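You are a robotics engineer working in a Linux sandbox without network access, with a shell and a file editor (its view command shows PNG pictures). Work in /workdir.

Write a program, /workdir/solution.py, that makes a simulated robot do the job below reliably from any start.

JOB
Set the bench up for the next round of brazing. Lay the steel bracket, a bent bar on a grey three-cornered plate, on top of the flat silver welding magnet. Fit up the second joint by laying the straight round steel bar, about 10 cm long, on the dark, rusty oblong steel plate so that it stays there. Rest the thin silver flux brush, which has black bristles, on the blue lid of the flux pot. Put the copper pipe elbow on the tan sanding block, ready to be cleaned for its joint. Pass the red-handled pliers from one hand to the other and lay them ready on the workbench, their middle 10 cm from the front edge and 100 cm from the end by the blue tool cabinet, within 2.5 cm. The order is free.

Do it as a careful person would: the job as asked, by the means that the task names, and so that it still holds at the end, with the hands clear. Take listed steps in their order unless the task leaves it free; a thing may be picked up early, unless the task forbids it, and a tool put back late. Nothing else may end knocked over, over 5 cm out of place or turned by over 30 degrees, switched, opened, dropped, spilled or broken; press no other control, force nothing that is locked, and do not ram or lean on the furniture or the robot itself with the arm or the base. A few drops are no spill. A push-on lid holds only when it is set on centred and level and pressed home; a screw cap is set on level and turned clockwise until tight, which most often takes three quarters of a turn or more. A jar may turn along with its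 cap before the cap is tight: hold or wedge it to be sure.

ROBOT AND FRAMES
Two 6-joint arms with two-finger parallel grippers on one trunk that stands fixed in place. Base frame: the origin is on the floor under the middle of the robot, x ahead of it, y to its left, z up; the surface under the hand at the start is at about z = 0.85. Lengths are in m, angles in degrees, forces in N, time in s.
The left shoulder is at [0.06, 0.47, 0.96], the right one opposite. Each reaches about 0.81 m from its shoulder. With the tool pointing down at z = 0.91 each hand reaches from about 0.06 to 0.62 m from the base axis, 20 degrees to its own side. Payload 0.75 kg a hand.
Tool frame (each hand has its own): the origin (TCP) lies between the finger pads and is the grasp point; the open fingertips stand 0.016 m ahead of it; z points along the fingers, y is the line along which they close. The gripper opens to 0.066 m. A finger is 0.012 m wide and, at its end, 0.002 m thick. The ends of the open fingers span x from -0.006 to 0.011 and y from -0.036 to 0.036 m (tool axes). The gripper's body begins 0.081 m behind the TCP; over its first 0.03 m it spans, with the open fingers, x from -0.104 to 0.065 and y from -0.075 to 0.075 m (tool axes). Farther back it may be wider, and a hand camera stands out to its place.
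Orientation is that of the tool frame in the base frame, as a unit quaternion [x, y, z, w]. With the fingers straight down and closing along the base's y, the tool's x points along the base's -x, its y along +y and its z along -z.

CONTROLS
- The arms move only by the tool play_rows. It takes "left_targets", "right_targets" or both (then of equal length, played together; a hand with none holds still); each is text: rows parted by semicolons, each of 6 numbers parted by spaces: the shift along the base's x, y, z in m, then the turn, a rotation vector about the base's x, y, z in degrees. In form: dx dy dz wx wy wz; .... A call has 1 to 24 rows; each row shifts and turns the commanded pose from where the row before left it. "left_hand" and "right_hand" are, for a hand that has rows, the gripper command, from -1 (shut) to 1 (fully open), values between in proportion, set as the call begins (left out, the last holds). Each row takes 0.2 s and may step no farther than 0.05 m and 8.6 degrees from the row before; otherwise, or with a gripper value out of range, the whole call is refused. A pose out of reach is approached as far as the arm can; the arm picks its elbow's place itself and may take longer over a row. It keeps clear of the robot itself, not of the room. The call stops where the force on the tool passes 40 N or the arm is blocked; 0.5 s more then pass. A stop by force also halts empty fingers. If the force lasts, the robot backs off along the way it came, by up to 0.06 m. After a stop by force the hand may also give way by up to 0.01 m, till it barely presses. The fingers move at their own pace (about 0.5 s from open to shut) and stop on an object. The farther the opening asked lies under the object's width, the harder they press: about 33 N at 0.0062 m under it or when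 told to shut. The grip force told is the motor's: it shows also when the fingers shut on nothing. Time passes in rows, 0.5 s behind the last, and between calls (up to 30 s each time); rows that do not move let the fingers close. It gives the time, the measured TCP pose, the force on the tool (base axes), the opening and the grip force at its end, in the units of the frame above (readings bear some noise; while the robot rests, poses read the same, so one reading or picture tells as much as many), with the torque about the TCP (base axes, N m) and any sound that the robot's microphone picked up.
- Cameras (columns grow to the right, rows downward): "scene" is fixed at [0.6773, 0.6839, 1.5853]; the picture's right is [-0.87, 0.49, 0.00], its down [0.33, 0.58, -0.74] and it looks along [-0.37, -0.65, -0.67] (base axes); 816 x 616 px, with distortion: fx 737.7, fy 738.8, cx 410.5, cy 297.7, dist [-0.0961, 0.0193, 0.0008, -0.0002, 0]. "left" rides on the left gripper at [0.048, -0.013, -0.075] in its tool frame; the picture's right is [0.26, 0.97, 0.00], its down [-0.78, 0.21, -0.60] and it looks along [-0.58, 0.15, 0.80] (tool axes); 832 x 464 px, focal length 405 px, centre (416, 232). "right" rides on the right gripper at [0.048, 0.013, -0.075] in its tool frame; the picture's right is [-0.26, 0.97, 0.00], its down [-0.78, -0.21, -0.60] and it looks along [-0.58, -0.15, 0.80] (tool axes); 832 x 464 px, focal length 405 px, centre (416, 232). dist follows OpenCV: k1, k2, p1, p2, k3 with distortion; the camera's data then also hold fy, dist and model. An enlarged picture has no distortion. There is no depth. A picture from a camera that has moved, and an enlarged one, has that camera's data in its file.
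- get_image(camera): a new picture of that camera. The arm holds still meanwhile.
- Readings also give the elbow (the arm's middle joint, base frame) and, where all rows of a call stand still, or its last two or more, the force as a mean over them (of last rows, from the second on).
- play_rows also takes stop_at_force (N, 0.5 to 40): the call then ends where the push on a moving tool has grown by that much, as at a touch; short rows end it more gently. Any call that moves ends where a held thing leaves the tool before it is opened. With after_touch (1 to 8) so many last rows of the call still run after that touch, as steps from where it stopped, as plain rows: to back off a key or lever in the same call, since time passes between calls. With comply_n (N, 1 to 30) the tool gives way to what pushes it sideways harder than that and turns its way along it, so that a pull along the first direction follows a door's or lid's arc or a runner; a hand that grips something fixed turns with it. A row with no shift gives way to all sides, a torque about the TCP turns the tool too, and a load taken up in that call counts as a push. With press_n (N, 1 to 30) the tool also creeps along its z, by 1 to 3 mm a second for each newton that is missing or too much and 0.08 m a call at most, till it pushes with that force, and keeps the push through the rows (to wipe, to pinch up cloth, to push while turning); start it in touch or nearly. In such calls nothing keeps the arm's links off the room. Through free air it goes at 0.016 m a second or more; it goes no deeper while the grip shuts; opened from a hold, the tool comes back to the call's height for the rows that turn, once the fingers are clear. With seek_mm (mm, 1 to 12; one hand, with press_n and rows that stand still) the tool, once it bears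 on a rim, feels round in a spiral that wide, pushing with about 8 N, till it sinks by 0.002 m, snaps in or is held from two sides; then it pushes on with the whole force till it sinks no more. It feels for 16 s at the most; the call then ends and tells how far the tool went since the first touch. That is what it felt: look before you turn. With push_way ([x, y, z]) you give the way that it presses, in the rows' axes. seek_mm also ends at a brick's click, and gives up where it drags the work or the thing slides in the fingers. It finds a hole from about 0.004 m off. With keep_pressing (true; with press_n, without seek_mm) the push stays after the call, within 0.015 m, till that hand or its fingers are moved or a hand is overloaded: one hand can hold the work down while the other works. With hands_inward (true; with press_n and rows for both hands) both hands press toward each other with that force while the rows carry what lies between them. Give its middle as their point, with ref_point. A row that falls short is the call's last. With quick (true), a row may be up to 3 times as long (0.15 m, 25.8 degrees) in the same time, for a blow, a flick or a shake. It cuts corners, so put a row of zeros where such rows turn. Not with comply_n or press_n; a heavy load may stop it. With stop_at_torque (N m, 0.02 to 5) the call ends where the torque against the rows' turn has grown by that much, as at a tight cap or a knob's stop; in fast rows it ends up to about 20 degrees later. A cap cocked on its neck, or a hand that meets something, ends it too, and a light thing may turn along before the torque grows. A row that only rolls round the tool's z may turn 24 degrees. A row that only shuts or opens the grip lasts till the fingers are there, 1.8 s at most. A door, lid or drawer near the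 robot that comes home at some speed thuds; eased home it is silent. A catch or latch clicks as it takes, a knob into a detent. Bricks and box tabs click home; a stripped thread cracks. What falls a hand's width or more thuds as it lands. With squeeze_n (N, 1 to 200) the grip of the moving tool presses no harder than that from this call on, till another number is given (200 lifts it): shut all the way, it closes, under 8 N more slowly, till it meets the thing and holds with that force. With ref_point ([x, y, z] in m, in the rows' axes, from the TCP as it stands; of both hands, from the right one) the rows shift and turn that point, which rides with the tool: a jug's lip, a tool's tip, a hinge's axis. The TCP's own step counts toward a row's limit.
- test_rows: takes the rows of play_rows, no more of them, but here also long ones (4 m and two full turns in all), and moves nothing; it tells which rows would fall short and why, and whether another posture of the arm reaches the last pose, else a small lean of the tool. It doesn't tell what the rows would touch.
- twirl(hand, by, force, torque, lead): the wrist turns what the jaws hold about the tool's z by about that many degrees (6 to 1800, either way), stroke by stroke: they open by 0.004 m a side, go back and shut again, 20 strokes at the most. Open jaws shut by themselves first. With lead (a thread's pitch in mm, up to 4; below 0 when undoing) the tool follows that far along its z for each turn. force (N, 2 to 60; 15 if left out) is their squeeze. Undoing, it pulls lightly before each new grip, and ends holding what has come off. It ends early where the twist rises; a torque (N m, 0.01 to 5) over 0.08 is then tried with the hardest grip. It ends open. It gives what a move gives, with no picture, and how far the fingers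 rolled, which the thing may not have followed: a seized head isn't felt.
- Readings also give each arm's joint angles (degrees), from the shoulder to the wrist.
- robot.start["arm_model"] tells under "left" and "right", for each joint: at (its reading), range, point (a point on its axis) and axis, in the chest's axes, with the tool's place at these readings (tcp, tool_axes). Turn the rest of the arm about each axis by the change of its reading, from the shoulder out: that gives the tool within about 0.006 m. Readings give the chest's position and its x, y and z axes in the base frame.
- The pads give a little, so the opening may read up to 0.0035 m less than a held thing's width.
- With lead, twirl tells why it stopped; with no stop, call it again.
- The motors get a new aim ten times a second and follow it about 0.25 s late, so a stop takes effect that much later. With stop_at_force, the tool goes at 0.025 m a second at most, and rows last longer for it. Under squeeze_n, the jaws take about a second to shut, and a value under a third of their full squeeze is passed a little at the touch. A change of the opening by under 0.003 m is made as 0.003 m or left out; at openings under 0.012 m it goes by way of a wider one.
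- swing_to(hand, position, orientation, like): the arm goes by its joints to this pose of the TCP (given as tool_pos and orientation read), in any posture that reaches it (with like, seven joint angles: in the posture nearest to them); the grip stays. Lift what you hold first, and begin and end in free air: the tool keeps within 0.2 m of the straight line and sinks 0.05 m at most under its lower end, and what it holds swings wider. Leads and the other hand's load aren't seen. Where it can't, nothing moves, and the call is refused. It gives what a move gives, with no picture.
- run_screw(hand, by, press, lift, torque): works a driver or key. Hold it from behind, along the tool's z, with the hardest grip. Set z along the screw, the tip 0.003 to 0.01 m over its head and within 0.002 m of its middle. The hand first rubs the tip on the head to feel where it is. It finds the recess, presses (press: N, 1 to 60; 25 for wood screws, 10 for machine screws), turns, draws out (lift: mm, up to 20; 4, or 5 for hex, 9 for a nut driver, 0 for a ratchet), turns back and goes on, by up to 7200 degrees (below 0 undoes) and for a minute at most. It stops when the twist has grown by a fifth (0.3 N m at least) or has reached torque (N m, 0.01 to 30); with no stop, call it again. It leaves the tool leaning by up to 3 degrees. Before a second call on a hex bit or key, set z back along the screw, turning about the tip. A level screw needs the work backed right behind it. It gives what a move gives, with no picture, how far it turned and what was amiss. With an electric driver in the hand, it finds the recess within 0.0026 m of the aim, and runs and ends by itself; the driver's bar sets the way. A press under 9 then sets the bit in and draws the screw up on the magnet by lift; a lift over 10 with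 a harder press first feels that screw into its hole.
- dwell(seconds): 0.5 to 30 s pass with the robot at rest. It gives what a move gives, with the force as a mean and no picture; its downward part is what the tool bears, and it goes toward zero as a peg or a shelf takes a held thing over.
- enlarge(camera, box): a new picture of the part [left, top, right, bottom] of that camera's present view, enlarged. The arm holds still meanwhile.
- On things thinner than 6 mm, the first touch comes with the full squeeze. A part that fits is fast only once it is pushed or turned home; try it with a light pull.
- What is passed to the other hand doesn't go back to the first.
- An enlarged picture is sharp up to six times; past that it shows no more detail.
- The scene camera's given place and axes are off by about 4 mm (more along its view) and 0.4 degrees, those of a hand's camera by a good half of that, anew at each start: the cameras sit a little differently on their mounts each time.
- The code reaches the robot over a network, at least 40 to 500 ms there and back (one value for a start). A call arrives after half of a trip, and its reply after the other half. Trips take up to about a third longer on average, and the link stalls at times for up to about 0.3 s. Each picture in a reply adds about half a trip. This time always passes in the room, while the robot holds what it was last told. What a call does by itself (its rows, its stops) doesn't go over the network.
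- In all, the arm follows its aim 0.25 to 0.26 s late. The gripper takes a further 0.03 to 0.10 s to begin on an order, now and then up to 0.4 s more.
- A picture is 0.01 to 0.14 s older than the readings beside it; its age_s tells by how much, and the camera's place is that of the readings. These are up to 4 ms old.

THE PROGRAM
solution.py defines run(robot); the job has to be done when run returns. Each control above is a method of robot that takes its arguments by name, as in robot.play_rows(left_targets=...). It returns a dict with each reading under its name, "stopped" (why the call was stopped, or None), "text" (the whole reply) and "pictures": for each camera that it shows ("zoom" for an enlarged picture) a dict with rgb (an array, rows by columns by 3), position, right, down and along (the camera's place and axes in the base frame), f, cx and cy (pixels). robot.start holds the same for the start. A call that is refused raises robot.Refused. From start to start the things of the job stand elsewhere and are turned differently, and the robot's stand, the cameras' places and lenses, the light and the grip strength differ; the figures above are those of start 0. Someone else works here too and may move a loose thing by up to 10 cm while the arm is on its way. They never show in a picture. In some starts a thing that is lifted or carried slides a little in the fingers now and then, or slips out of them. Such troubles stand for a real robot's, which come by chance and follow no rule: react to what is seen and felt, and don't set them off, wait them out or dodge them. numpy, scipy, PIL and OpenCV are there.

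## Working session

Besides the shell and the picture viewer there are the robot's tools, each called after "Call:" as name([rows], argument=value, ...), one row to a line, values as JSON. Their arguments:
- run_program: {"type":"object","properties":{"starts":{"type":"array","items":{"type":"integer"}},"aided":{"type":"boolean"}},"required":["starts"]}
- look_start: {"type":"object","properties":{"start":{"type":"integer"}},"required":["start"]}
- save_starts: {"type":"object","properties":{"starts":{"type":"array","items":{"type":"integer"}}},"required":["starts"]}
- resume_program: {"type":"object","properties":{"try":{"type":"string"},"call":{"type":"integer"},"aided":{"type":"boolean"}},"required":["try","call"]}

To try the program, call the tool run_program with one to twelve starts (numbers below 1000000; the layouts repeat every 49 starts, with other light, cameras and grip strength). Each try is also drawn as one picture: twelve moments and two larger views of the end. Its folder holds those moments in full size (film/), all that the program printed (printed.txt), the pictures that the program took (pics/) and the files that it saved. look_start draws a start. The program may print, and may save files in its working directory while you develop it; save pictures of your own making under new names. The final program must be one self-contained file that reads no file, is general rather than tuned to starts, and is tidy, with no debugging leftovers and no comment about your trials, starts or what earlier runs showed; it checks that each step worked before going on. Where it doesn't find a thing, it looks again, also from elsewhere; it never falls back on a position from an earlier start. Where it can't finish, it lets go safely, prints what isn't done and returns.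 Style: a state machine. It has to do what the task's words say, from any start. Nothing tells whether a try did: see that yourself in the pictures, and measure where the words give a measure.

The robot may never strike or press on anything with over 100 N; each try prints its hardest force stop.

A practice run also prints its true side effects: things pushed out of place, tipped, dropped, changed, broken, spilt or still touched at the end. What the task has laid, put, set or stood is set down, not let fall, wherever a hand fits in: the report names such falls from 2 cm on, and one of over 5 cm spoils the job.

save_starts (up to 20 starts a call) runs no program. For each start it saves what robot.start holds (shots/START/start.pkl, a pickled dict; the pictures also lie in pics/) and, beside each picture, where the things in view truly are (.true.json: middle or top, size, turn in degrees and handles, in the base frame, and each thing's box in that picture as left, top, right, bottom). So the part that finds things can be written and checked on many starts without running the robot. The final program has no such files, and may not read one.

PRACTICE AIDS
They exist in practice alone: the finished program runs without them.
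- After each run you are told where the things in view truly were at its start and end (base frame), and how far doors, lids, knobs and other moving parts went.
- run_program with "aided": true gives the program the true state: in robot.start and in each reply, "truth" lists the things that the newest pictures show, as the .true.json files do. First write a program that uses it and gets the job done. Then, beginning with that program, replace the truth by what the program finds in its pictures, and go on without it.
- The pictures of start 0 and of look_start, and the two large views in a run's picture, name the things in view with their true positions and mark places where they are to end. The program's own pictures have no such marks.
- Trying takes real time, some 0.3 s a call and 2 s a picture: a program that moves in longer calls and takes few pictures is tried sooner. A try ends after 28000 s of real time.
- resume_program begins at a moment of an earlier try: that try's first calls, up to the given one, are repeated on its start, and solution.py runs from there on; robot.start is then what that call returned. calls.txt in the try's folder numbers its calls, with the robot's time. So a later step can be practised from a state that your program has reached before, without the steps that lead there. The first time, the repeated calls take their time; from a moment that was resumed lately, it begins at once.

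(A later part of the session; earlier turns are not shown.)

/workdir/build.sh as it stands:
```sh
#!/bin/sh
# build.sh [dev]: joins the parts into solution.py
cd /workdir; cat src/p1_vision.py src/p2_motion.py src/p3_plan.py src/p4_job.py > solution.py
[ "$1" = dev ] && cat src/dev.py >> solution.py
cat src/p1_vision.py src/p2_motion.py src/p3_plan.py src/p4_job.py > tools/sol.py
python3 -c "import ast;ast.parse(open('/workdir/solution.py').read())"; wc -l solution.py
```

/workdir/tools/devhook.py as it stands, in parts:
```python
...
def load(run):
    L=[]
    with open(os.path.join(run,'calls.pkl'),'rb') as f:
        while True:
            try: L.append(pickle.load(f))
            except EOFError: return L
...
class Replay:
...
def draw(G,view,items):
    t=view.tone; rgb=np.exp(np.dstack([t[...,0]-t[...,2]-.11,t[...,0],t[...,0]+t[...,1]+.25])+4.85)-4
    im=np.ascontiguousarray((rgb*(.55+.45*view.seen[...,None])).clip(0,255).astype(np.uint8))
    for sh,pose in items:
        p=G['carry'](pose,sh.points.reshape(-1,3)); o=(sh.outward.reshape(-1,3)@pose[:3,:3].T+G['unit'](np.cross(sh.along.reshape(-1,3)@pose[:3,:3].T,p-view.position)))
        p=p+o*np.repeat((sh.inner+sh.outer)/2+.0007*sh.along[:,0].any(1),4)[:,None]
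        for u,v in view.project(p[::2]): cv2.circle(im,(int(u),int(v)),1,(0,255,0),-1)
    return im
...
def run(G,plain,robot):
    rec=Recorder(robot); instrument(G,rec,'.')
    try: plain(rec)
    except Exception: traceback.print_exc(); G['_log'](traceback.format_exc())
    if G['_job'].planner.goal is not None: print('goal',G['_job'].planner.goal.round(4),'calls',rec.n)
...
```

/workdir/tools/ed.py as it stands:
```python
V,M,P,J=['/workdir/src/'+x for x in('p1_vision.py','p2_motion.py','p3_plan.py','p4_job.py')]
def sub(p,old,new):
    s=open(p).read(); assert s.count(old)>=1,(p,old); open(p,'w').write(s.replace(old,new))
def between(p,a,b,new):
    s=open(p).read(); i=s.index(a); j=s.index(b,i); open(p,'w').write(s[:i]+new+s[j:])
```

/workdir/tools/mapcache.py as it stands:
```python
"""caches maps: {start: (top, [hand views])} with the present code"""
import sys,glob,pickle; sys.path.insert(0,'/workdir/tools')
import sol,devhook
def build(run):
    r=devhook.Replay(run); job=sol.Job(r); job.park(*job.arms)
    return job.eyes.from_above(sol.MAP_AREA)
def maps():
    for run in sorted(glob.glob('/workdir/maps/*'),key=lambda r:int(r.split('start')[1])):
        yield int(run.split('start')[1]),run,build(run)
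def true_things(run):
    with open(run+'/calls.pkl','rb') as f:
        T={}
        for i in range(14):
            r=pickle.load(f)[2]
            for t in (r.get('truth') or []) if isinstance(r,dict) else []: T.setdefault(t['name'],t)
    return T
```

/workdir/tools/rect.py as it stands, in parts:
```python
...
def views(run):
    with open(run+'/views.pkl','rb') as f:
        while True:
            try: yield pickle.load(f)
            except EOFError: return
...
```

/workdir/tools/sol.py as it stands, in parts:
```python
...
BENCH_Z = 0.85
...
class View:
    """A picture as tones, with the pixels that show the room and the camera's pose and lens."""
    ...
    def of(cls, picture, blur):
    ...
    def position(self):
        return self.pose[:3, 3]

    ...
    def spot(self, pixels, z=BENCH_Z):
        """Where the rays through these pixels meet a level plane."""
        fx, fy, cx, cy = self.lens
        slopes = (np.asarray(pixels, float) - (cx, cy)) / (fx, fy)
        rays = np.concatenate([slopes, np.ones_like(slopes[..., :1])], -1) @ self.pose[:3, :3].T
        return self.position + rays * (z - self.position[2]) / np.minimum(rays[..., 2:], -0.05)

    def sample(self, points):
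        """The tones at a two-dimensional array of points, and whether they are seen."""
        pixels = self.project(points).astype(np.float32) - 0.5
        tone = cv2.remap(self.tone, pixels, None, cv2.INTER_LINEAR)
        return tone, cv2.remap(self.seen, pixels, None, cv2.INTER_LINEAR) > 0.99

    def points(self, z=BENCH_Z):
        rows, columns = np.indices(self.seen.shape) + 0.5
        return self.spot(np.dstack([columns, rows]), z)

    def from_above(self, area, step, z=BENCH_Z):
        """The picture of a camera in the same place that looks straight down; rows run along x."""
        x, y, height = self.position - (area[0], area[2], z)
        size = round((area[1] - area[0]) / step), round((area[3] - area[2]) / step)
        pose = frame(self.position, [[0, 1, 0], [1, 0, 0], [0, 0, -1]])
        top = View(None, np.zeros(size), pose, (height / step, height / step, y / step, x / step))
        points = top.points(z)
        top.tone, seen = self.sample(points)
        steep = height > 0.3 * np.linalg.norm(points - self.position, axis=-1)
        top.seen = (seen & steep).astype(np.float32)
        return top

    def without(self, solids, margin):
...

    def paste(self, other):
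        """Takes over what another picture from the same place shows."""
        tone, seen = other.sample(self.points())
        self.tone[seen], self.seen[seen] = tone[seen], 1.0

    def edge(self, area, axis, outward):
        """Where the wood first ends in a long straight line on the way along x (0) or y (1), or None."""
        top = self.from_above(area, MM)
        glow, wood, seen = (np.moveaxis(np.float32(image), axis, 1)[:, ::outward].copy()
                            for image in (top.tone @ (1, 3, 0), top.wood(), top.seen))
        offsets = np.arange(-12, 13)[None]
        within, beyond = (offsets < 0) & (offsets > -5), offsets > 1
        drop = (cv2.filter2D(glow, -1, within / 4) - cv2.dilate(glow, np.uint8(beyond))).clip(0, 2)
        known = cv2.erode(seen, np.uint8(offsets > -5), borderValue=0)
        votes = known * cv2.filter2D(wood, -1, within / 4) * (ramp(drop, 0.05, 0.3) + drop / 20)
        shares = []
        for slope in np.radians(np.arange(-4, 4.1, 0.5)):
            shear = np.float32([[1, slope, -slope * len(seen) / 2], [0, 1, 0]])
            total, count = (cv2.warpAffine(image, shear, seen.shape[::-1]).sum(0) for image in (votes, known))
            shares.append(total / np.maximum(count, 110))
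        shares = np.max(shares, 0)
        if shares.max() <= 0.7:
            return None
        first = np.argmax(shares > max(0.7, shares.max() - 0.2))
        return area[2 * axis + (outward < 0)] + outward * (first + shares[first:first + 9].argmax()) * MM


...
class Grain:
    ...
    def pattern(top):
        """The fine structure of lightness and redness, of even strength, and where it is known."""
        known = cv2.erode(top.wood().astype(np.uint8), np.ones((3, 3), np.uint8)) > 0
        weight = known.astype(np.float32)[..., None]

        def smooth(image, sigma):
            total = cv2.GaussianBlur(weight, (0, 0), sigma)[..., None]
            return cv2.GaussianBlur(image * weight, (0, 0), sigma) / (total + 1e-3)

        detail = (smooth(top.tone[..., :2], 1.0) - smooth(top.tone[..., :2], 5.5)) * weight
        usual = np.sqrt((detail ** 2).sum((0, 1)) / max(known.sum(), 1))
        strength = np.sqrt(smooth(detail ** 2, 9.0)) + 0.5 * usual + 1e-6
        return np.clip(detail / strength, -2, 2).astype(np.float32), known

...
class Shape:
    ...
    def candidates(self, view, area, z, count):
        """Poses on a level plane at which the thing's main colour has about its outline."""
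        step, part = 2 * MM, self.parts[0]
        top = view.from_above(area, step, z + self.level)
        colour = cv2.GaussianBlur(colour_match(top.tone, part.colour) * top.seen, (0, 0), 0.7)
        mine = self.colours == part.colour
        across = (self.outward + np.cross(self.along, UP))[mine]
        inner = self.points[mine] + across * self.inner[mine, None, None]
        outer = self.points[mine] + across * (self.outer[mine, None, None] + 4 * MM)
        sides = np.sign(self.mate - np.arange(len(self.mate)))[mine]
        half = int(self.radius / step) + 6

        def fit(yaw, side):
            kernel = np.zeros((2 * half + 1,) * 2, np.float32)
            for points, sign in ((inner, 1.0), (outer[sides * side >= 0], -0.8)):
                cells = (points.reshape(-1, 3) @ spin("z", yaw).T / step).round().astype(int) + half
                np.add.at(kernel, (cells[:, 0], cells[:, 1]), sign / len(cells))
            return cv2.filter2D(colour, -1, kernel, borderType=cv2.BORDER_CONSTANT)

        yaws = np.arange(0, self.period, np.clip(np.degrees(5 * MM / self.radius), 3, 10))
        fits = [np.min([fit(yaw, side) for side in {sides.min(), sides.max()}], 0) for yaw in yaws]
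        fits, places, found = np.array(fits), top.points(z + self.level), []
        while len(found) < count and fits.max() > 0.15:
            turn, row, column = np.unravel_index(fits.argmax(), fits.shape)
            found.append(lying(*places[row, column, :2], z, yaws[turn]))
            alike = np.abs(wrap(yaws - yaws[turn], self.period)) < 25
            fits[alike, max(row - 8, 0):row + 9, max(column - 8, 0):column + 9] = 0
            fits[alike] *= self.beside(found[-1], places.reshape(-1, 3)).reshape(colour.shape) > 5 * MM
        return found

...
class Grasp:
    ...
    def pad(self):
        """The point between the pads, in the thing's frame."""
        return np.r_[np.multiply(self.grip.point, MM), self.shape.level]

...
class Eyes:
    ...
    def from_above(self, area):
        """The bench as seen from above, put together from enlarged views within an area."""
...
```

Call:
run_program(starts=[16,15,21,19,12,24,25,26,27,28,30,32], aided=true)

```text
start 16: the simulator could not run this start; take another

start 15: the simulator could not run this start; take another

start 21: the simulator could not run this start; take another

start 19: the simulator could not run this start; take another

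start 12: the program ran to its end; ended at 921 s after 448 calls; force stops 0; side effects: none; picture: runs/018_start12/film.png
truly, at the start (base frame, m): brazed steel bracket middle [0.389, -0.281, 0.855], turned 143.0 degrees; welding magnet top top [0.557, -0.21, 0.871], turned -120.0 degrees; round steel bar middle [0.365, 0.088, 0.853], turned -167.0 degrees; rusty steel plate middle [0.464, 0.153, 0.851], turned 11.0 degrees; flux brush middle [0.39, -0.027, 0.854], turned -114.0 degrees; flux pot lid middle [0.497, -0.05, 0.893], turned -90.0 degrees; copper elbow middle [0.645, 0.138, 0.862], turned -69.0 degrees; sanding block middle [0.627, -0.05, 0.865], turned 0.0 degrees; pliers middle [0.653, -0.339, 0.858], turned 0.0 degrees; workbench top top [0.6, -0.15, 0.85], turned -90.0 degrees; flux pot middle [0.497, -0.05, 0.873], turned -90.0 degrees; welding magnet middle [0.561, -0.213, 0.861], turned -90.0 degrees; steel strip middle [0.734, 0.14, 0.915], turned -96.0 degrees; short bar offcut middle [0.712, 0.015, 0.853], turned -28.0 degrees; steel strip middle [0.732, 0.235, 0.915], turned -85.0 degrees; gas knob middle [0.658, -0.513, 1.18], turned to 0.0 degrees (shut 0.0, open 180.0)
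truly, at the end (base frame, m): brazed steel bracket middle [0.556, -0.207, 0.876], turned 144.0 degrees; welding magnet top top [0.557, -0.21, 0.871], turned -120.0 degrees; round steel bar middle [0.465, 0.152, 0.856], turned -140.0 degrees; rusty steel plate middle [0.464, 0.153, 0.851], turned 11.0 degrees; flux brush middle [0.492, -0.053, 0.903], turned -122.0 degrees; flux pot lid middle [0.497, -0.049, 0.893], turned -90.0 degrees; copper elbow middle [0.63, -0.053, 0.892], turned 145.0 degrees; sanding block middle [0.627, -0.05, 0.865], turned 0.0 degrees; pliers middle [0.299, -0.248, 0.858], turned -59.0 degrees; workbench top top [0.6, -0.15, 0.85], turned -90.0 degrees
truly, parts that move: gas knob turns from 0 (shut) to 180 (open) degrees: 0 at the start, 0 to 0 on the way, 0 at the end
deliver: the sanding block is not where it was
deliver: the sanding block is not where it was
pick: the right arm stopped: stopped in row 7 (right hand): the held thing left the tool; the commanded pose is now the measured one
The bench is set up.
goal [ 0.302  -0.2385  0.85  ] calls 448

start 24: the simulator could not run this start; take another

start 25: the simulator could not run this start; take another

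start 26: the program ran to its end; ended at 607 s after 267 calls; force stops 0; side effects: none; picture: runs/018_start26/film.png
truly, at the start (base frame, m): brazed steel bracket middle [0.308, -0.273, 0.855], turned -22.0 degrees; welding magnet top top [0.491, -0.16, 0.871], turned -120.0 degrees; round steel bar middle [0.291, 0.281, 0.853], turned -87.0 degrees; rusty steel plate middle [0.337, 0.134, 0.851], turned -17.0 degrees; flux brush middle [0.277, 0.03, 0.854], turned 23.0 degrees; flux pot lid middle [0.431, 0.0, 0.893], turned -90.0 degrees; copper elbow middle [0.487, 0.212, 0.862], turned -62.0 degrees; sanding block middle [0.547, -0.007, 0.865], turned -50.0 degrees; pliers middle [0.552, -0.384, 0.858], turned 0.0 degrees; workbench top top [0.6, -0.1, 0.85], turned -90.0 degrees; flux pot middle [0.431, 0.0, 0.873], turned -90.0 degrees; welding magnet middle [0.495, -0.163, 0.861], turned -90.0 degrees; steel strip middle [0.668, 0.19, 0.915], turned -96.0 degrees; short bar offcut middle [0.646, 0.065, 0.853], turned -28.0 degrees
truly, at the end (base frame, m): brazed steel bracket middle [0.488, -0.166, 0.876], turned -66.0 degrees; welding magnet top top [0.491, -0.16, 0.871], turned -120.0 degrees; round steel bar middle [0.338, 0.135, 0.856], turned -56.0 degrees; rusty steel plate middle [0.337, 0.134, 0.851], turned -17.0 degrees; flux brush middle [0.429, 0.002, 0.903], turned 37.0 degrees; flux pot lid middle [0.431, 0.0, 0.893], turned -90.0 degrees; copper elbow middle [0.551, -0.004, 0.892], turned -59.0 degrees; sanding block middle [0.548, -0.008, 0.865], turned -50.0 degrees; pliers middle [0.306, -0.199, 0.858], turned 109.0 degrees; workbench top top [0.6, -0.1, 0.85], turned -90.0 degrees; welding magnet middle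 [0.495, -0.163, 0.861], turned -90.0 degrees; flux pot middle [0.431, 0.0, 0.873], turned -90.0 degrees
truly, parts that move: gas knob turns from 0 (shut) to 180 (open) degrees: 0 at the start, 0 to 0 on the way, 0 at the end
The bench is set up.
goal [ 0.297  -0.1984  0.85  ] calls 267

start 27: the program ran to its end; ended at 560 s after 238 calls; force stops 0; side effects: none; picture: runs/018_start27/film.png
truly, at the start (base frame, m): brazed steel bracket middle [0.432, -0.133, 0.855], turned 174.0 degrees; welding magnet top top [0.622, -0.06, 0.871], turned -120.0 degrees; round steel bar middle [0.503, 0.187, 0.853], turned 96.0 degrees; rusty steel plate middle [0.549, 0.376, 0.851], turned 112.0 degrees; flux brush middle [0.436, -0.001, 0.854], turned -48.0 degrees; flux pot lid middle [0.562, 0.1, 0.893], turned -90.0 degrees; copper elbow middle [0.603, 0.198, 0.862], turned -84.0 degrees; sanding block middle [0.692, 0.1, 0.865], turned 0.0 degrees; pliers middle [0.674, -0.248, 0.858], turned 0.0 degrees; workbench top top [0.6, 0.0, 0.85], turned -90.0 degrees; flux pot middle [0.562, 0.1, 0.873], turned -90.0 degrees; welding magnet middle [0.626, -0.063, 0.861], turned -90.0 degrees; short bar offcut middle [0.777, 0.165, 0.853], turned -28.0 degrees
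truly, at the end (base frame, m): brazed steel bracket middle [0.621, -0.061, 0.876], turned -146.0 degrees; welding magnet top top [0.622, -0.06, 0.871], turned -120.0 degrees; round steel bar middle [0.549, 0.377, 0.856], turned 83.0 degrees; rusty steel plate middle [0.549, 0.376, 0.851], turned 112.0 degrees; flux brush middle [0.563, 0.098, 0.903], turned -42.0 degrees; flux pot lid middle [0.563, 0.099, 0.893], turned -90.0 degrees; copper elbow middle [0.692, 0.099, 0.893], turned -32.0 degrees; sanding block middle [0.693, 0.1, 0.865], turned 0.0 degrees; pliers middle [0.301, -0.101, 0.858], turned 68.0 degrees; workbench top top [0.6, 0.0, 0.85], turned -90.0 degrees
truly, parts that move: gas knob turns from 0 (shut) to 180 (open) degrees: 0 at the start, 0 to 0 on the way, 0 at the end; igniter button slides from 0 (shut) to 6 (open) mm: -0 at the start, -0 to -0 on the way, -0 at the end
The bench is set up.
goal [ 0.288  -0.0995  0.85  ] calls 238

start 28: the program ran to its end; ended at 650 s after 333 calls; force stops 0; side effects: none; picture: runs/018_start28/film.png
truly, at the start (base frame, m): brazed steel bracket middle [0.315, -0.251, 0.855], turned -70.0 degrees; welding magnet top top [0.49, -0.198, 0.871], turned -120.0 degrees; round steel bar middle [0.368, 0.052, 0.853], turned -178.0 degrees; rusty steel plate middle [0.398, 0.235, 0.851], turned -73.0 degrees; flux brush middle [0.308, -0.036, 0.854], turned -159.0 degrees; flux pot lid middle [0.43, -0.038, 0.893], turned -90.0 degrees; copper elbow middle [0.494, 0.142, 0.862], turned -143.0 degrees; sanding block middle [0.541, -0.03, 0.865], turned 66.0 degrees; pliers middle [0.54, -0.439, 0.858], turned 0.0 degrees; workbench top top [0.65, -0.1, 0.85], turned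 -90.0 degrees; flux pot middle [0.43, -0.038, 0.873], turned -90.0 degrees; welding magnet middle [0.494, -0.201, 0.861], turned -90.0 degrees; steel strip middle [0.667, 0.152, 0.915], turned -96.0 degrees; short bar offcut middle [0.645, 0.027, 0.853], turned -28.0 degrees; steel strip middle [0.665, 0.247, 0.915], turned -85.0 degrees; fire brick middle [0.69, 0.202, 0.882], turned -86.0 degrees
truly, at the end (base frame, m): brazed steel bracket middle [0.489, -0.203, 0.876], turned -65.0 degrees; welding magnet top top [0.49, -0.198, 0.871], turned -120.0 degrees; round steel bar middle [0.399, 0.234, 0.856], turned 147.0 degrees; rusty steel plate middle [0.398, 0.235, 0.851], turned -73.0 degrees; flux brush middle [0.437, -0.037, 0.903], turned -155.0 degrees; flux pot lid middle [0.43, -0.038, 0.893], turned -90.0 degrees; copper elbow middle [0.542, -0.031, 0.892], turned 36.0 degrees; sanding block middle [0.542, -0.029, 0.865], turned 66.0 degrees; pliers middle [0.349, -0.209, 0.858], turned -48.0 degrees; workbench top top [0.65, -0.1, 0.85], turned -90.0 degrees; welding magnet middle [0.494, -0.201, 0.861], turned -90.0 degrees; flux pot middle [0.43, -0.038, 0.873], turned -90.0 degrees
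truly, parts that move: gas knob turns from 0 (shut) to 180 (open) degrees: 0 at the start, 0 to 0 on the way, 0 at the end; igniter button slides from 0 (shut) to 6 (open) mm: -0 at the start, -0 to -0 on the way, -0 at the end
The bench is set up.
goal [ 0.349  -0.2108  0.85  ] calls 333

start 30: the simulator could not run this start; take another

start 32: the program did not end by itself; ended at 57 s after 22 calls; force stops 0; side effects: none; picture: runs/018_start32/film.png
truly, at the start (base frame, m): brazed steel bracket middle [0.35, -0.258, 0.855], turned 166.0 degrees; welding magnet top top [0.502, -0.21, 0.871], turned -120.0 degrees; round steel bar middle [0.232, 0.151, 0.853], turned -116.0 degrees; rusty steel plate middle [0.347, 0.138, 0.851], turned -180.0 degrees; flux brush middle [0.296, -0.035, 0.854], turned 31.0 degrees; flux pot lid middle [0.442, -0.05, 0.893], turned -90.0 degrees; copper elbow middle [0.508, 0.04, 0.862], turned -126.0 degrees; sanding block middle [0.538, -0.074, 0.865], turned 95.0 degrees; pliers middle [0.393, -0.497, 0.858], turned 0.0 degrees; workbench top top [0.6, -0.15, 0.85], turned -90.0 degrees; flux pot middle [0.442, -0.05, 0.873], turned -90.0 degrees; welding magnet middle [0.506, -0.213, 0.861], turned -90.0 degrees; short bar offcut middle [0.657, 0.015, 0.853], turned -28.0 degrees; steel strip middle [0.679, 0.14, 0.915], turned -96.0 degrees; steel strip middle [0.677, 0.235, 0.915], turned -85.0 degrees; fire brick middle [0.702, 0.19, 0.882], turned -86.0 degrees
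truly, at the end (base frame, m): brazed steel bracket middle [0.35, -0.258, 0.855], turned 166.0 degrees; welding magnet top top [0.502, -0.21, 0.871], turned -120.0 degrees; round steel bar middle [0.232, 0.151, 0.853], turned -116.0 degrees; rusty steel plate middle [0.347, 0.138, 0.851], turned -180.0 degrees; flux brush middle [0.296, -0.035, 0.854], turned 31.0 degrees; flux pot lid middle [0.442, -0.05, 0.893], turned -90.0 degrees; copper elbow middle [0.508, 0.04, 0.862], turned -126.0 degrees; sanding block middle [0.538, -0.074, 0.865], turned 95.0 degrees; pliers middle [0.393, -0.497, 0.858], turned 0.0 degrees; workbench top top [0.6, -0.15, 0.85], turned -90.0 degrees; welding magnet middle [0.506, -0.213, 0.861], turned -90.0 degrees; flux pot middle [0.442, -0.05, 0.873], turned -90.0 degrees; steel strip middle [0.677, 0.235, 0.915], turned -85.0 degrees; wire brush middle [0.57, 0.45, 0.87], turned 5.0 degrees; work gloves middle [0.366, 0.61, 0.863], turned -10.0 degrees; steel strip middle [0.679, 0.14, 0.915], turned -96.0 degrees
truly, parts that move: gas knob turns from 0 (shut) to 180 (open) degrees: 0 at the start, 0 to 0 on the way, 0 at the end
```

```bash
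cd /workdir; ls -la runs/ | grep 018; ls -la runs/018_start32; cat runs/018_start32/printed.txt; tail -5 runs/018_start32/log.txt; tail -3 runs/018_start32/calls.txt; df -h /workdir /tmp; free -m; du -sh runs maps shots; ps aux --sort=-rss | head -5
```

```text
drwxr-xr-x  5 agent agent 4096 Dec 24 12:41 018_start12
drwxr-xr-x  5 agent agent 4096 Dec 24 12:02 018_start15
drwxr-xr-x  5 agent agent 4096 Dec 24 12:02 018_start16
drwxr-xr-x  5 agent agent 4096 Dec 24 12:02 018_start19
drwxr-xr-x  5 agent agent 4096 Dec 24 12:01 018_start21
drwxr-xr-x  5 agent agent 4096 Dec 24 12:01 018_start24
drwxr-xr-x  5 agent agent 4096 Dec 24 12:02 018_start25
drwxr-xr-x  5 agent agent 4096 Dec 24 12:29 018_start26
drwxr-xr-x  5 agent agent 4096 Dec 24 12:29 018_start27
drwxr-xr-x  5 agent agent 4096 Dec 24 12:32 018_start28
drwxr-xr-x  5 agent agent 4096 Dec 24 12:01 018_start30
drwxr-xr-x  5 agent agent 4096 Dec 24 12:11 018_start32
total 23732
drwxr-xr-x  5 agent agent     4096 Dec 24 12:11 .
drwxr-xr-x 58 agent agent     4096 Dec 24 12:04 ..
-rw-r--r--  1 agent agent 22025849 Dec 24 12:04 calls.pkl
-rw-r--r--  1 agent agent      407 Jan  1  1970 calls.txt
drwxr-xr-x  2 agent agent     4096 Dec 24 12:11 film
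-rw-r--r--  1 agent agent  1349771 Jan  1  1970 film.png
drwxr-xr-x  2 agent agent     4096 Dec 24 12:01 fit
-rw-r--r--  1 agent agent     1538 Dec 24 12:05 log.txt
drwxr-xr-x  2 agent agent     4096 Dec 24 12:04 pics
-rw-r--r--  1 agent agent        0 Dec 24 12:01 printed.txt
-rw-r--r--  1 agent agent    89463 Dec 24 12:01 solution.py
-rw-r--r--  1 agent agent   801874 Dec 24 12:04 views.pkl
22|  learn r True moved 1.1 -0.6 -0.0 / 0.1 -0.0 -0.0  left 0.1 -0.3 0.0
22|   search flux pot c0.81 s1.00 m0.51 (446.7 -42.6 0.0 y-7)
22|   search sanding block c0.76 s1.00 m0.46 (543.9 -68.5 0.0 y95)
22|   search pliers c0.80 s1.00 m0.50 (396.4 -482.6 0.0 y0)
22|   search welding magnet c0.77 s0.95 m0.45 (509.5 -206.9 0.0 y-90)
20 54.0 s get_image
21 56.8 s play_rows
22 57.0 s get_image
Filesystem      Size  Used Avail Use% Mounted on
/dev/vda        252G  9.5G   72G  12% /
/dev/vda        252G  9.5G   72G  12% /
               total        used        free      shared  buff/cache   available
Mem:            3984         355        3281          13         577        3629
Swap:              0           0           0
7.3G	runs
494M	maps
217M	shots
USER       PID %CPU %MEM    VSZ   RSS TTY      STAT START   TIME COMMAND
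root         1  0.5  0.3  66552 13920 ?        S<Ll 06:13   2:07 /process_api --firecracker-init --addr 0.0.0.0:2024 --max-ws-buffer-size 32768 --block-local-connections --log-vsock-port 5002 --control-vsock-port 5001 --listen-vsock-port 2024 --tcp-readiness-only --auth-required
agent    13607  0.0  0.1   7112  4240 ?        R    12:42   0:00 ps aux --sort=-rss
agent    13608  0.0  0.0   7696  3324 ?        S    12:42   0:00 head -5
```

```bash
cd /workdir && for s in 15 16 19 21 24 25 30; do echo "## $s: $(tail -1 runs/018_start$s/log.txt | cut -c1-100) $(ls runs/018_start$s | tr '\n' ' ')"; done; dmesg 2>/dev/null | tail -5; cat > /tmp/mem.py <<'EOF'
import sys,resource,types,os,time,tracemalloc
sys.path.insert(0,'/workdir/tools')
import devhook,sol
r=devhook.Replay(sys.argv[1],int(sys.argv[2]))
rss=lambda:resource.getrusage(resource.RUSAGE_SELF).ru_maxrss//1024
print('base',rss())
def spy(cls,name):
    old=getattr(cls,name)
    def new(s,*a,**k):
        b=rss(); x=old(s,*a,**k)
        if rss()>b+8: print(cls.__name__,name,getattr(s,'name',''),b,'->',rss())
        return x
    setattr(cls,name,new)
for c,ns in ((sol.Shape,'fit candidates'),(sol.View,'from_above paste edge match_exposure'),(sol.Grain,'__init__ register'),(sol.Planner,'plan plan_passing route')):
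    for n in ns.split(): spy(c,n)
try: sol.run(r)
except devhook.Done as e: print(e)
print(rss(),time.process_time())
EOF
python3 /tmp/mem.py runs/018_start32 40
```

```text
## 15: 21|   search steel plate c0.76 s1.00 m0.46 (482.1 252.0 0.0 y176) calls.pkl fit log.txt pics printed.txt solution.py views.pkl 
## 16: 21|   search fire brick c0.62 s1.44 m0.46 (636.9 140.6 0.0 y94) calls.pkl fit log.txt pics printed.txt solution.py views.pkl 
## 19: 21|   search fire brick c0.61 s0.79 m0.25 (760.6 339.3 0.0 y95) calls.pkl fit log.txt pics printed.txt solution.py views.pkl 
## 21: 21|   search fire brick c0.75 s1.02 m0.46 (869.5 -295.0 0.0 y90) calls.pkl fit log.txt pics printed.txt solution.py views.pkl 
## 24: 21|   search gas torch c0.43 s0.81 m0.10 (673.0 -402.0 0.0 y-0) calls.pkl fit log.txt pics printed.txt solution.py views.pkl 
## 25: 21|   search steel plate c0.70 s1.00 m0.40 (434.0 338.5 0.0 y146) calls.pkl fit log.txt pics printed.txt solution.py views.pkl 
## 30: 21|   search steel plate c0.80 s1.00 m0.50 (485.5 171.0 0.0 y83) calls.pkl fit log.txt pics printed.txt solution.py views.pkl 
base 105
View from_above  148 -> 348
View paste  348 -> 391
Shape candidates fire brick 391 -> 411
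Shape candidates pliers 411 -> 450
Shape candidates fire brick 450 -> 495
replay ends at 23: play_rows
495 61.394814029
```

```bash
cd /workdir && cat > /tmp/e5.py <<'EOF'
import sys; sys.path.insert(0,'/workdir/tools')
from ed import *
sub(V,'''        top = View(None, np.zeros(size), pose, (height / step, height / step, y / step, x / step))
        points = top.points(z)
        top.tone, seen = self.sample(points)
        steep = height > 0.3 * np.linalg.norm(points - self.position, axis=-1)
        top.seen = (seen & steep).astype(np.float32)
        return top
''','''        top = View(np.zeros((*size, 3), np.float32), np.zeros(size, np.float32), pose,
                   (height / step, height / step, y / step, x / step))
        top.paste(self, z)
        return top
''')
between(V,'''    def paste(self, other):''','''    def edge(self''','''    def paste(self, other, z=BENCH_Z):
        """Takes over what another picture from the same place shows steeply enough."""
        for first in range(0, len(self.seen), 100):
            band = np.s_[first:first + 100]
            points = self.points(z, band)
            tone, seen = other.sample(points)
            seen &= self.position[2] - z > 0.3 * np.linalg.norm(points - self.position, axis=-1)
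            new = seen | (self.seen[band] == 0)
            self.tone[band][new], self.seen[band][new] = tone[new], seen[new]

''')
between(V,'''    def points(self, z=BENCH_Z):''','''    def from_above(self''','''    def points(self, z=BENCH_Z, band=np.s_[:]):
        rows, columns = (np.arange(count) + 0.5 for count in self.seen.shape)
        return self.spot(np.dstack(np.meshgrid(columns, rows[band])), z)

''')
sub(V,'''        mine = self.colours == part.colour
        across =''','''        left, upper, width, height = cv2.boundingRect(cv2.dilate(np.uint8(colour > 0.2), None, iterations=30))
        window = np.s_[upper:upper + height + 1, left:left + width + 1]
        colour, places = colour[window].copy(), top.points(z + self.level)[window]
        mine = self.colours == part.colour
        across =''')
sub(V,'''            return cv2.filter2D(colour, -1, kernel, borderType=cv2.BORDER_CONSTANT)
''','''            return np.uint8(250 * cv2.filter2D(colour, -1, kernel, borderType=cv2.BORDER_CONSTANT).clip(0, 1))
''')
sub(V,'''        fits, places, found = np.array(fits), top.points(z + self.level), []
        while len(found) < count and fits.max() > 0.15:''','''        fits, found = np.array(fits), []
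        while len(found) < count and fits.max() > 250 * 0.15:''')
EOF
python3 /tmp/e5.py; ./build.sh dev; python3 /tmp/mem.py runs/018_start32 40;  python3 /tmp/mem.py runs/018_start12 500; cat tools/t_maps.py; cat tools/mapset.py
```

```text
1794 solution.py
base 105
View paste  148 -> 197
View from_above  148 -> 197
Shape candidates pliers 201 -> 214
Shape candidates fire brick 215 -> 241
Grain __init__  241 -> 306
Shape candidates fire brick 306 -> 325
replay ends at 23: play_rows
325 48.909207547
base 238
View paste  281 -> 329
View from_above  281 -> 329
Shape candidates welding magnet 338 -> 348
Shape candidates fire brick 348 -> 359
Grain __init__  359 -> 439
replay ends at 110: swing_to
443 72.229604596
import sys,time; sys.path.insert(0,'/workdir/tools')
from mapcache import *
from sol import *
NAMES={'bracket':'brazed steel bracket','round bar':'round steel bar','flux brush':'flux brush','copper elbow':'copper elbow','pliers':'pliers','welding magnet':'welding magnet','steel plate':'rusty steel plate','flux pot':'flux pot lid','sanding block':'sanding block','fire brick':'fire brick','gas torch':'gas cylinder'}
par=int(sys.argv[1])
for run in sorted(glob.glob('/workdir/maps/*'),key=lambda r:int(r.split('start')[1]))[par::2]:
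    s=int(run.split('start')[1]); r=devhook.Replay(run); job=Job(r); job.park(*job.arms); E=job.eyes; top=E.top=E.from_above(MAP_AREA)
    T=true_things(run); line='%2d'%s
    for sh in SEARCH_ORDER: E.find(sh,[top],WORK_AREA if sh not in (BRICK,TORCH) else MAP_AREA)
    for sh in SEARCH_ORDER:
        if sh in (BRICK,TORCH): continue
        t=T.get(NAMES[sh.name]); f=sh.search([E.others_out(top,())],WORK_AREA)
        if sh in E.things:
            c=E.look_again(sh,[top]).clearness; d=np.linalg.norm(E.things[sh][:2,3]-t['centre'][:2]) if t else 0
            line+=' %s %2.0f%s'%(sh.name.split()[-1][:3],c*100,'!' if d>.025 else '')
        else: line+=' %s --'%sh.name.split()[-1][:3]
        line+='/%2.0f'%(f.clearness*100 if f and f.share>.3 else 0)
    print(line,flush=True)
"""Builds /workdir/maps/<run>.pkl: the pictures of the first mapping of recorded runs, small."""
import sys,os,pickle,glob; sys.path.insert(0,'/workdir/tools')
from devhook import load
os.makedirs('/workdir/maps',exist_ok=True)
for run in sys.argv[1:]:
    out='/workdir/maps/'+os.path.basename(run); 
    if os.path.exists(out+'/calls.pkl'): continue
    os.makedirs(out,exist_ok=True)
    with open(run+'/calls.pkl','rb') as f, open(out+'/calls.pkl','wb') as g:
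        for i in range(26): pickle.dump(pickle.load(f),g)
```

```bash
cd /workdir && cat > /tmp/e6.py <<'EOF'
import sys; sys.path.insert(0,'/workdir/tools')
from ed import *
sub(V,'''usual = np.sqrt((detail ** 2).sum((0, 1)) / max(known.sum(), 1))''','''usual = np.sqrt((detail ** 2).sum((0, 1)) / max(int(known.sum()), 1))''')
sub(V,'''return np.clip(detail / strength, -2, 2).astype(np.float32), known''','''return np.clip(detail / strength, -2, 2), known''')
EOF
python3 /tmp/e6.py; ./build.sh dev; python3 /tmp/mem.py runs/018_start32 40 | tail -3;  grep -v "reg doubt\|learn" runs/018_start12/log.txt | grep -B8 -A12 "MISHAP the sand" | cut -c1-150; for s in 12 26 27 28; do grep "gas torch" runs/018_start$s/log.txt | tail -2; done
```

```text
1794 solution.py
Shape candidates fire brick 290 -> 325
replay ends at 23: play_rows
325 55.064619077
195|   again copper elbow c0.78 s0.90 d0.2
195|  follow copper elbow moved 2.1 (284.4 -151.6 0.0 y-92)
203|  touch r off 0.6 0.7 -0.4 / -0.0 -0.6 0.1 F [-8.2, -7.1, 10.4] calls 8
205|  grip r 0 -> 23.2 32.1
206| == deliver t=474 cpu=164
211|   again sanding block c0.43 s1.35 d0.0
211|   again sanding block c0.43 s1.35 d0.0
211|   search sanding block c0.50 s1.29 m0.25 (624.4 -47.1 0.0 y-1)
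211| !! MISHAP the sanding block is not where it was
211| == recover t=484 cpu=166
220|  touch r off 0.1 1.5 1.1 / 0.2 -0.4 0.0 F [-2.1, -2.8, 8.4] calls 6
224| == survey t=512 cpu=167
236|   search sanding block c0.74 s1.00 m0.44 (625.8 -42.1 0.0 y-1)
236| == choose t=518 cpu=176
236| plan copper elbow 5.9 r g0 t49 l0 o44 > None (626.2 -43.5 30.0 y149)
236| == approach t=518 cpu=177
239|   again copper elbow c0.79 s1.00 d3.6
239|   again copper elbow c0.79 s1.00 d3.6
239|   search copper elbow c0.79 s1.00 m0.49 (284.6 -148.4 0.0 y-89)
239|  follow copper elbow moved 4.9 (284.4 -148.1 0.0 y-90)
239| == pick t=543 cpu=178
243|   again copper elbow c0.76 s0.95 d2.2
243|  follow copper elbow moved 3.0 (283.6 -150.1 0.0 y-89)
251|  touch r off -1.6 -1.3 -0.8 / -0.1 0.6 0.3 F [3.6, 1.4, 12.0] calls 8
253|  grip r 0 -> 23.6 32.1
254| == deliver t=569 cpu=179
259|   again sanding block c0.45 s1.41 d0.0
259|   again sanding block c0.45 s1.41 d0.0
259|   search sanding block c0.50 s1.29 m0.26 (624.5 -46.6 0.0 y-0)
259| !! MISHAP the sanding block is not where it was
259| == recover t=579 cpu=181
269|  touch r off -0.6 1.9 2.5 / 1.2 0.2 0.2 F [2.5, -2.1, 13.5] calls 7
275| == survey t=611 cpu=182
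287|   search sanding block c0.74 s1.00 m0.44 (625.8 -42.1 0.0 y-1)
287| == choose t=618 cpu=191
287| plan copper elbow 5.9 r g0 t49 l0 o44 > None (626.2 -43.5 30.0 y149)
287| == approach t=618 cpu=192
290|   again copper elbow c0.79 s1.00 d5.2
290|   again copper elbow c0.79 s1.00 d5.2
290|   search copper elbow c0.79 s1.00 m0.49 (278.6 -149.9 0.0 y-87)
290|  follow copper elbow moved 5.7 (278.4 -149.7 0.0 y-88)
290| == pick t=642 cpu=193
13|   search gas torch c0.57 s0.61 m0.17 (661.7 -558.3 0.0 y-1)
21|   search gas torch c0.55 s1.23 m0.31 (665.0 -544.2 0.0 y-1)
13|   search gas torch c0.50 s0.61 m0.12 (667.3 -495.5 0.0 y6)
21|   search gas torch c0.50 s0.61 m0.12 (667.3 -495.5 0.0 y6)
13|   search gas torch c0.56 s1.00 m0.26 (663.0 -406.7 0.0 y0)
21|   search gas torch c0.57 s2.23 m0.61 (663.9 -406.4 0.0 y-1)
21|   search gas torch c0.57 s0.29 m0.08 (729.9 -510.8 0.0 y2)
21|   search gas torch c0.63 s0.61 m0.20 (722.8 -506.5 0.0 y-10)
```

```bash
cd /workdir && ls runs/018_start12/pics | sed -n '1,200p' | grep "^21[01]\|^2[56]" ; grep -n "^21[01] \|^25[89] " runs/018_start12/calls.txt; python3 - <<'EOF'
import sys,pickle; sys.path.insert(0,'/workdir/tools')
import devhook,sol,cv2,numpy as np
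from loads import views
EOF
cat tools/mapcache.py; ls tools
```

```text
262_scene.json
262_scene.png
263_scene.json
263_scene.png
264_zoom.json
264_zoom.png
265_zoom.json
265_zoom.png
266_zoom.json
266_zoom.png
267_zoom.json
267_zoom.png
268_zoom.json
268_zoom.png
269_zoom.json
269_zoom.png
210:210 484.2 s get_image
211:211 485.1 s enlarge
258:258 579.5 s get_image
259:259 580.4 s enlarge
"""caches maps: {start: (top, [hand views])} with the present code"""
import sys,glob,pickle; sys.path.insert(0,'/workdir/tools')
import sol,devhook
def build(run):
    r=devhook.Replay(run); job=sol.Job(r); job.park(*job.arms)
    return job.eyes.from_above(sol.MAP_AREA)
def maps():
    for run in sorted(glob.glob('/workdir/maps/*'),key=lambda r:int(r.split('start')[1])):
        yield int(run.split('start')[1]),run,build(run)
def true_things(run):
    with open(run+'/calls.pkl','rb') as f:
        T={}
        for i in range(14):
            r=pickle.load(f)[2]
            for t in (r.get('truth') or []) if isinstance(r,dict) else []: T.setdefault(t['name'],t)
    return T
__pycache__
armerr.pkl
armerr.py
calls.py
common.py
cstat.py
devhook.py
ed.py
em.py
lag.py
loads.py
mapcache.py
mapset.py
montage.py
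rect.py
sol.py
t_detect.py
t_force.py
t_maps.py
t_partner.py
t_plan.py
topmap.py
tq.py
truemap.pkl
truemap.py
v0.py
v1.py
xl.py
```

```bash
cd /workdir && cat > tools/vw.py <<'EOF'
"""vw.py run n...: rebuilds the recorded views (as used) and draws the known things in them"""
import sys,pickle; sys.path.insert(0,'/workdir/tools')
import devhook,sol,cv2,numpy as np
def recs(run):
    with open(run+'/views.pkl','rb') as f:
        while True:
            try: yield pickle.load(f)
            except EOFError: return
def pictures(run,ns):
    out={}
    with open(run+'/calls.pkl','rb') as f:
        for i in range(max(ns)+1):
            c=pickle.load(f)
            if i in ns: out[i]=c
    return out
SH={s.name:s for s in sol.SEARCH_ORDER}
def view(rec,call):
    name,k,r=call; cam='zoom' if name=='enlarge' else k['camera']
    v=sol.View.of(r['pictures'][cam],.6 if cam=='scene' else 1.0); v.tone=v.tone+(rec['t00']-v.tone[5,5])
    v.seen=np.unpackbits(rec['seen'])[:v.seen.size].reshape(v.seen.shape).astype(np.float32); v.pose=rec['pose']; return v
def get(run,ns):
    R={r['n']:r for r in recs(run) if r['n'] in ns}; C=pictures(run,ns); return [(R[n],view(R[n],C[n])) for n in ns]
if __name__=='__main__':
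    ims=[]
    for rec,v in get(sys.argv[1],list(map(int,sys.argv[2:]))):
        im=devhook.draw(vars(sol),v,[(SH[k],p) for k,p in rec['things'].items()]); ims.append(cv2.resize(im,(832,int(im.shape[0]*832/im.shape[1]))))
    h=max(i.shape[0] for i in ims); ims=[np.pad(i,((0,h-i.shape[0]),(0,0),(0,0))) for i in ims]+[np.zeros((h,832,3),np.uint8)]*(len(ims)%2)
    cv2.imwrite('/tmp/vw.png',np.vstack([np.hstack(ims[i:i+2]) for i in range(0,len(ims),2)]))
EOF
python3 tools/vw.py runs/018_start12 210 211
```

```text
(no output)
```

View /tmp/vw.png

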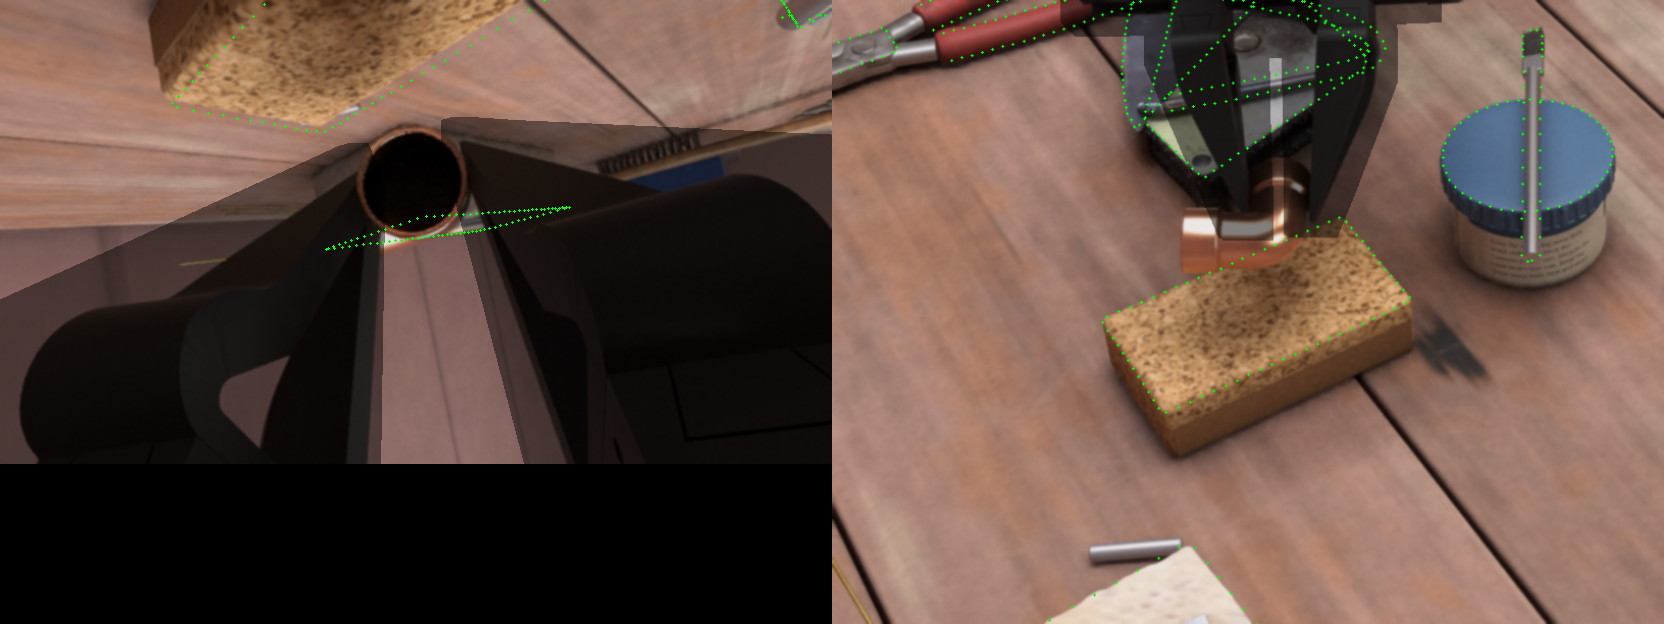

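```bash
cd /workdir && grep -n "^\(19[0-9]\|20[0-9]\|210\|25[0-9]\|30[0-9]\|31[0-9]\)|" runs/018_start12/log.txt | grep "reg\|learn\|follow\|touch\|==" | cut -c1-150; echo; for r in runs/018_start{12,26,27,28} runs/017*; do echo $r $(grep -c "reg doubt" $r/log.txt) $(grep "reg doubt" $r/log.txt | grep -c None) $(grep -c "learn . False" $r/log.txt); done
```

```text
195:191|  reg doubt 1.2 h 180 area 254 share 0.95 sd 1.9 2.6 2.1
196:191|  learn r True moved -0.0 0.9 0.3 / 0.2 -0.1 0.1  left -0.0 0.4 0.8
200:191|  follow copper elbow moved 1.9 (284.6 -151.6 0.0 y-89)
201:191| == pick t=450 cpu=164
202:195|  reg doubt 1.1 h 65 area 94 share 0.91 sd 1.6 3.7 2.0
203:195|  learn r True moved -0.1 -0.2 -0.1 / 0.0 0.0 0.0  left 0.1 0.0 -0.1
205:195|  follow copper elbow moved 2.1 (284.4 -151.6 0.0 y-92)
206:203|  touch r off 0.6 0.7 -0.4 / -0.0 -0.6 0.1 F [-8.2, -7.1, 10.4] calls 8
208:206| == deliver t=474 cpu=164
209:210|  reg doubt 0.9 h 97 area 42 share 0.98 sd 5.6 5.1 4.2
210:210|  learn r True moved -0.1 -0.9 -0.8 / -0.1 0.0 -0.1  left 0.2 -1.0 0.3
233:251|  touch r off -1.6 -1.3 -0.8 / -0.1 0.6 0.3 F [3.6, 1.4, 12.0] calls 8
235:254| == deliver t=569 cpu=179
236:258|  reg doubt 0.7 h 97 area 40 share 0.97 sd 5.5 5.1 4.3
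237:258|  learn r True moved -0.1 -0.4 -0.2 / -0.1 0.0 -0.0  left -0.8 -0.2 0.6
242:259| == recover t=579 cpu=181
260:301|  touch r off 1.4 -0.7 -0.6 / 0.1 0.2 -0.2 F [17.1, 11.9, 12.4] calls 7
262:304| == deliver t=665 cpu=194
263:308|  reg doubt 0.6 h 97 area 42 share 0.94 sd 5.3 5.1 4.1
264:308|  learn r True moved -0.1 -0.1 0.1 / -0.0 0.0 -0.0  left -1.4 0.8 1.0
268:309|  follow sanding block moved 5.1 (624.3 -46.1 0.0 y-0)
269:309| == set_down t=674 cpu=196
270:316|  touch r off 2.0 -1.1 -0.0 / 0.2 -0.3 -0.2 F [2.3, 1.2, 6.8] calls 7

runs/018_start12 47 2 0
runs/018_start26 32 2 0
runs/018_start27 33 1 0
runs/018_start28 41 3 0
runs/017_start10 34 2 0
runs/017_start11 32 2 0
runs/017_start13 31 3 0
runs/017_start14 31 2 0
runs/017_start15 38 2 0
runs/017_start16 30 2 0
runs/017_start17 37 2 0
runs/017_start18 30 3 0
runs/017_start19 49 2 0
runs/017_start21 43 2 0
runs/017_start22 31 3 0
runs/017_start9 36 3 0
```

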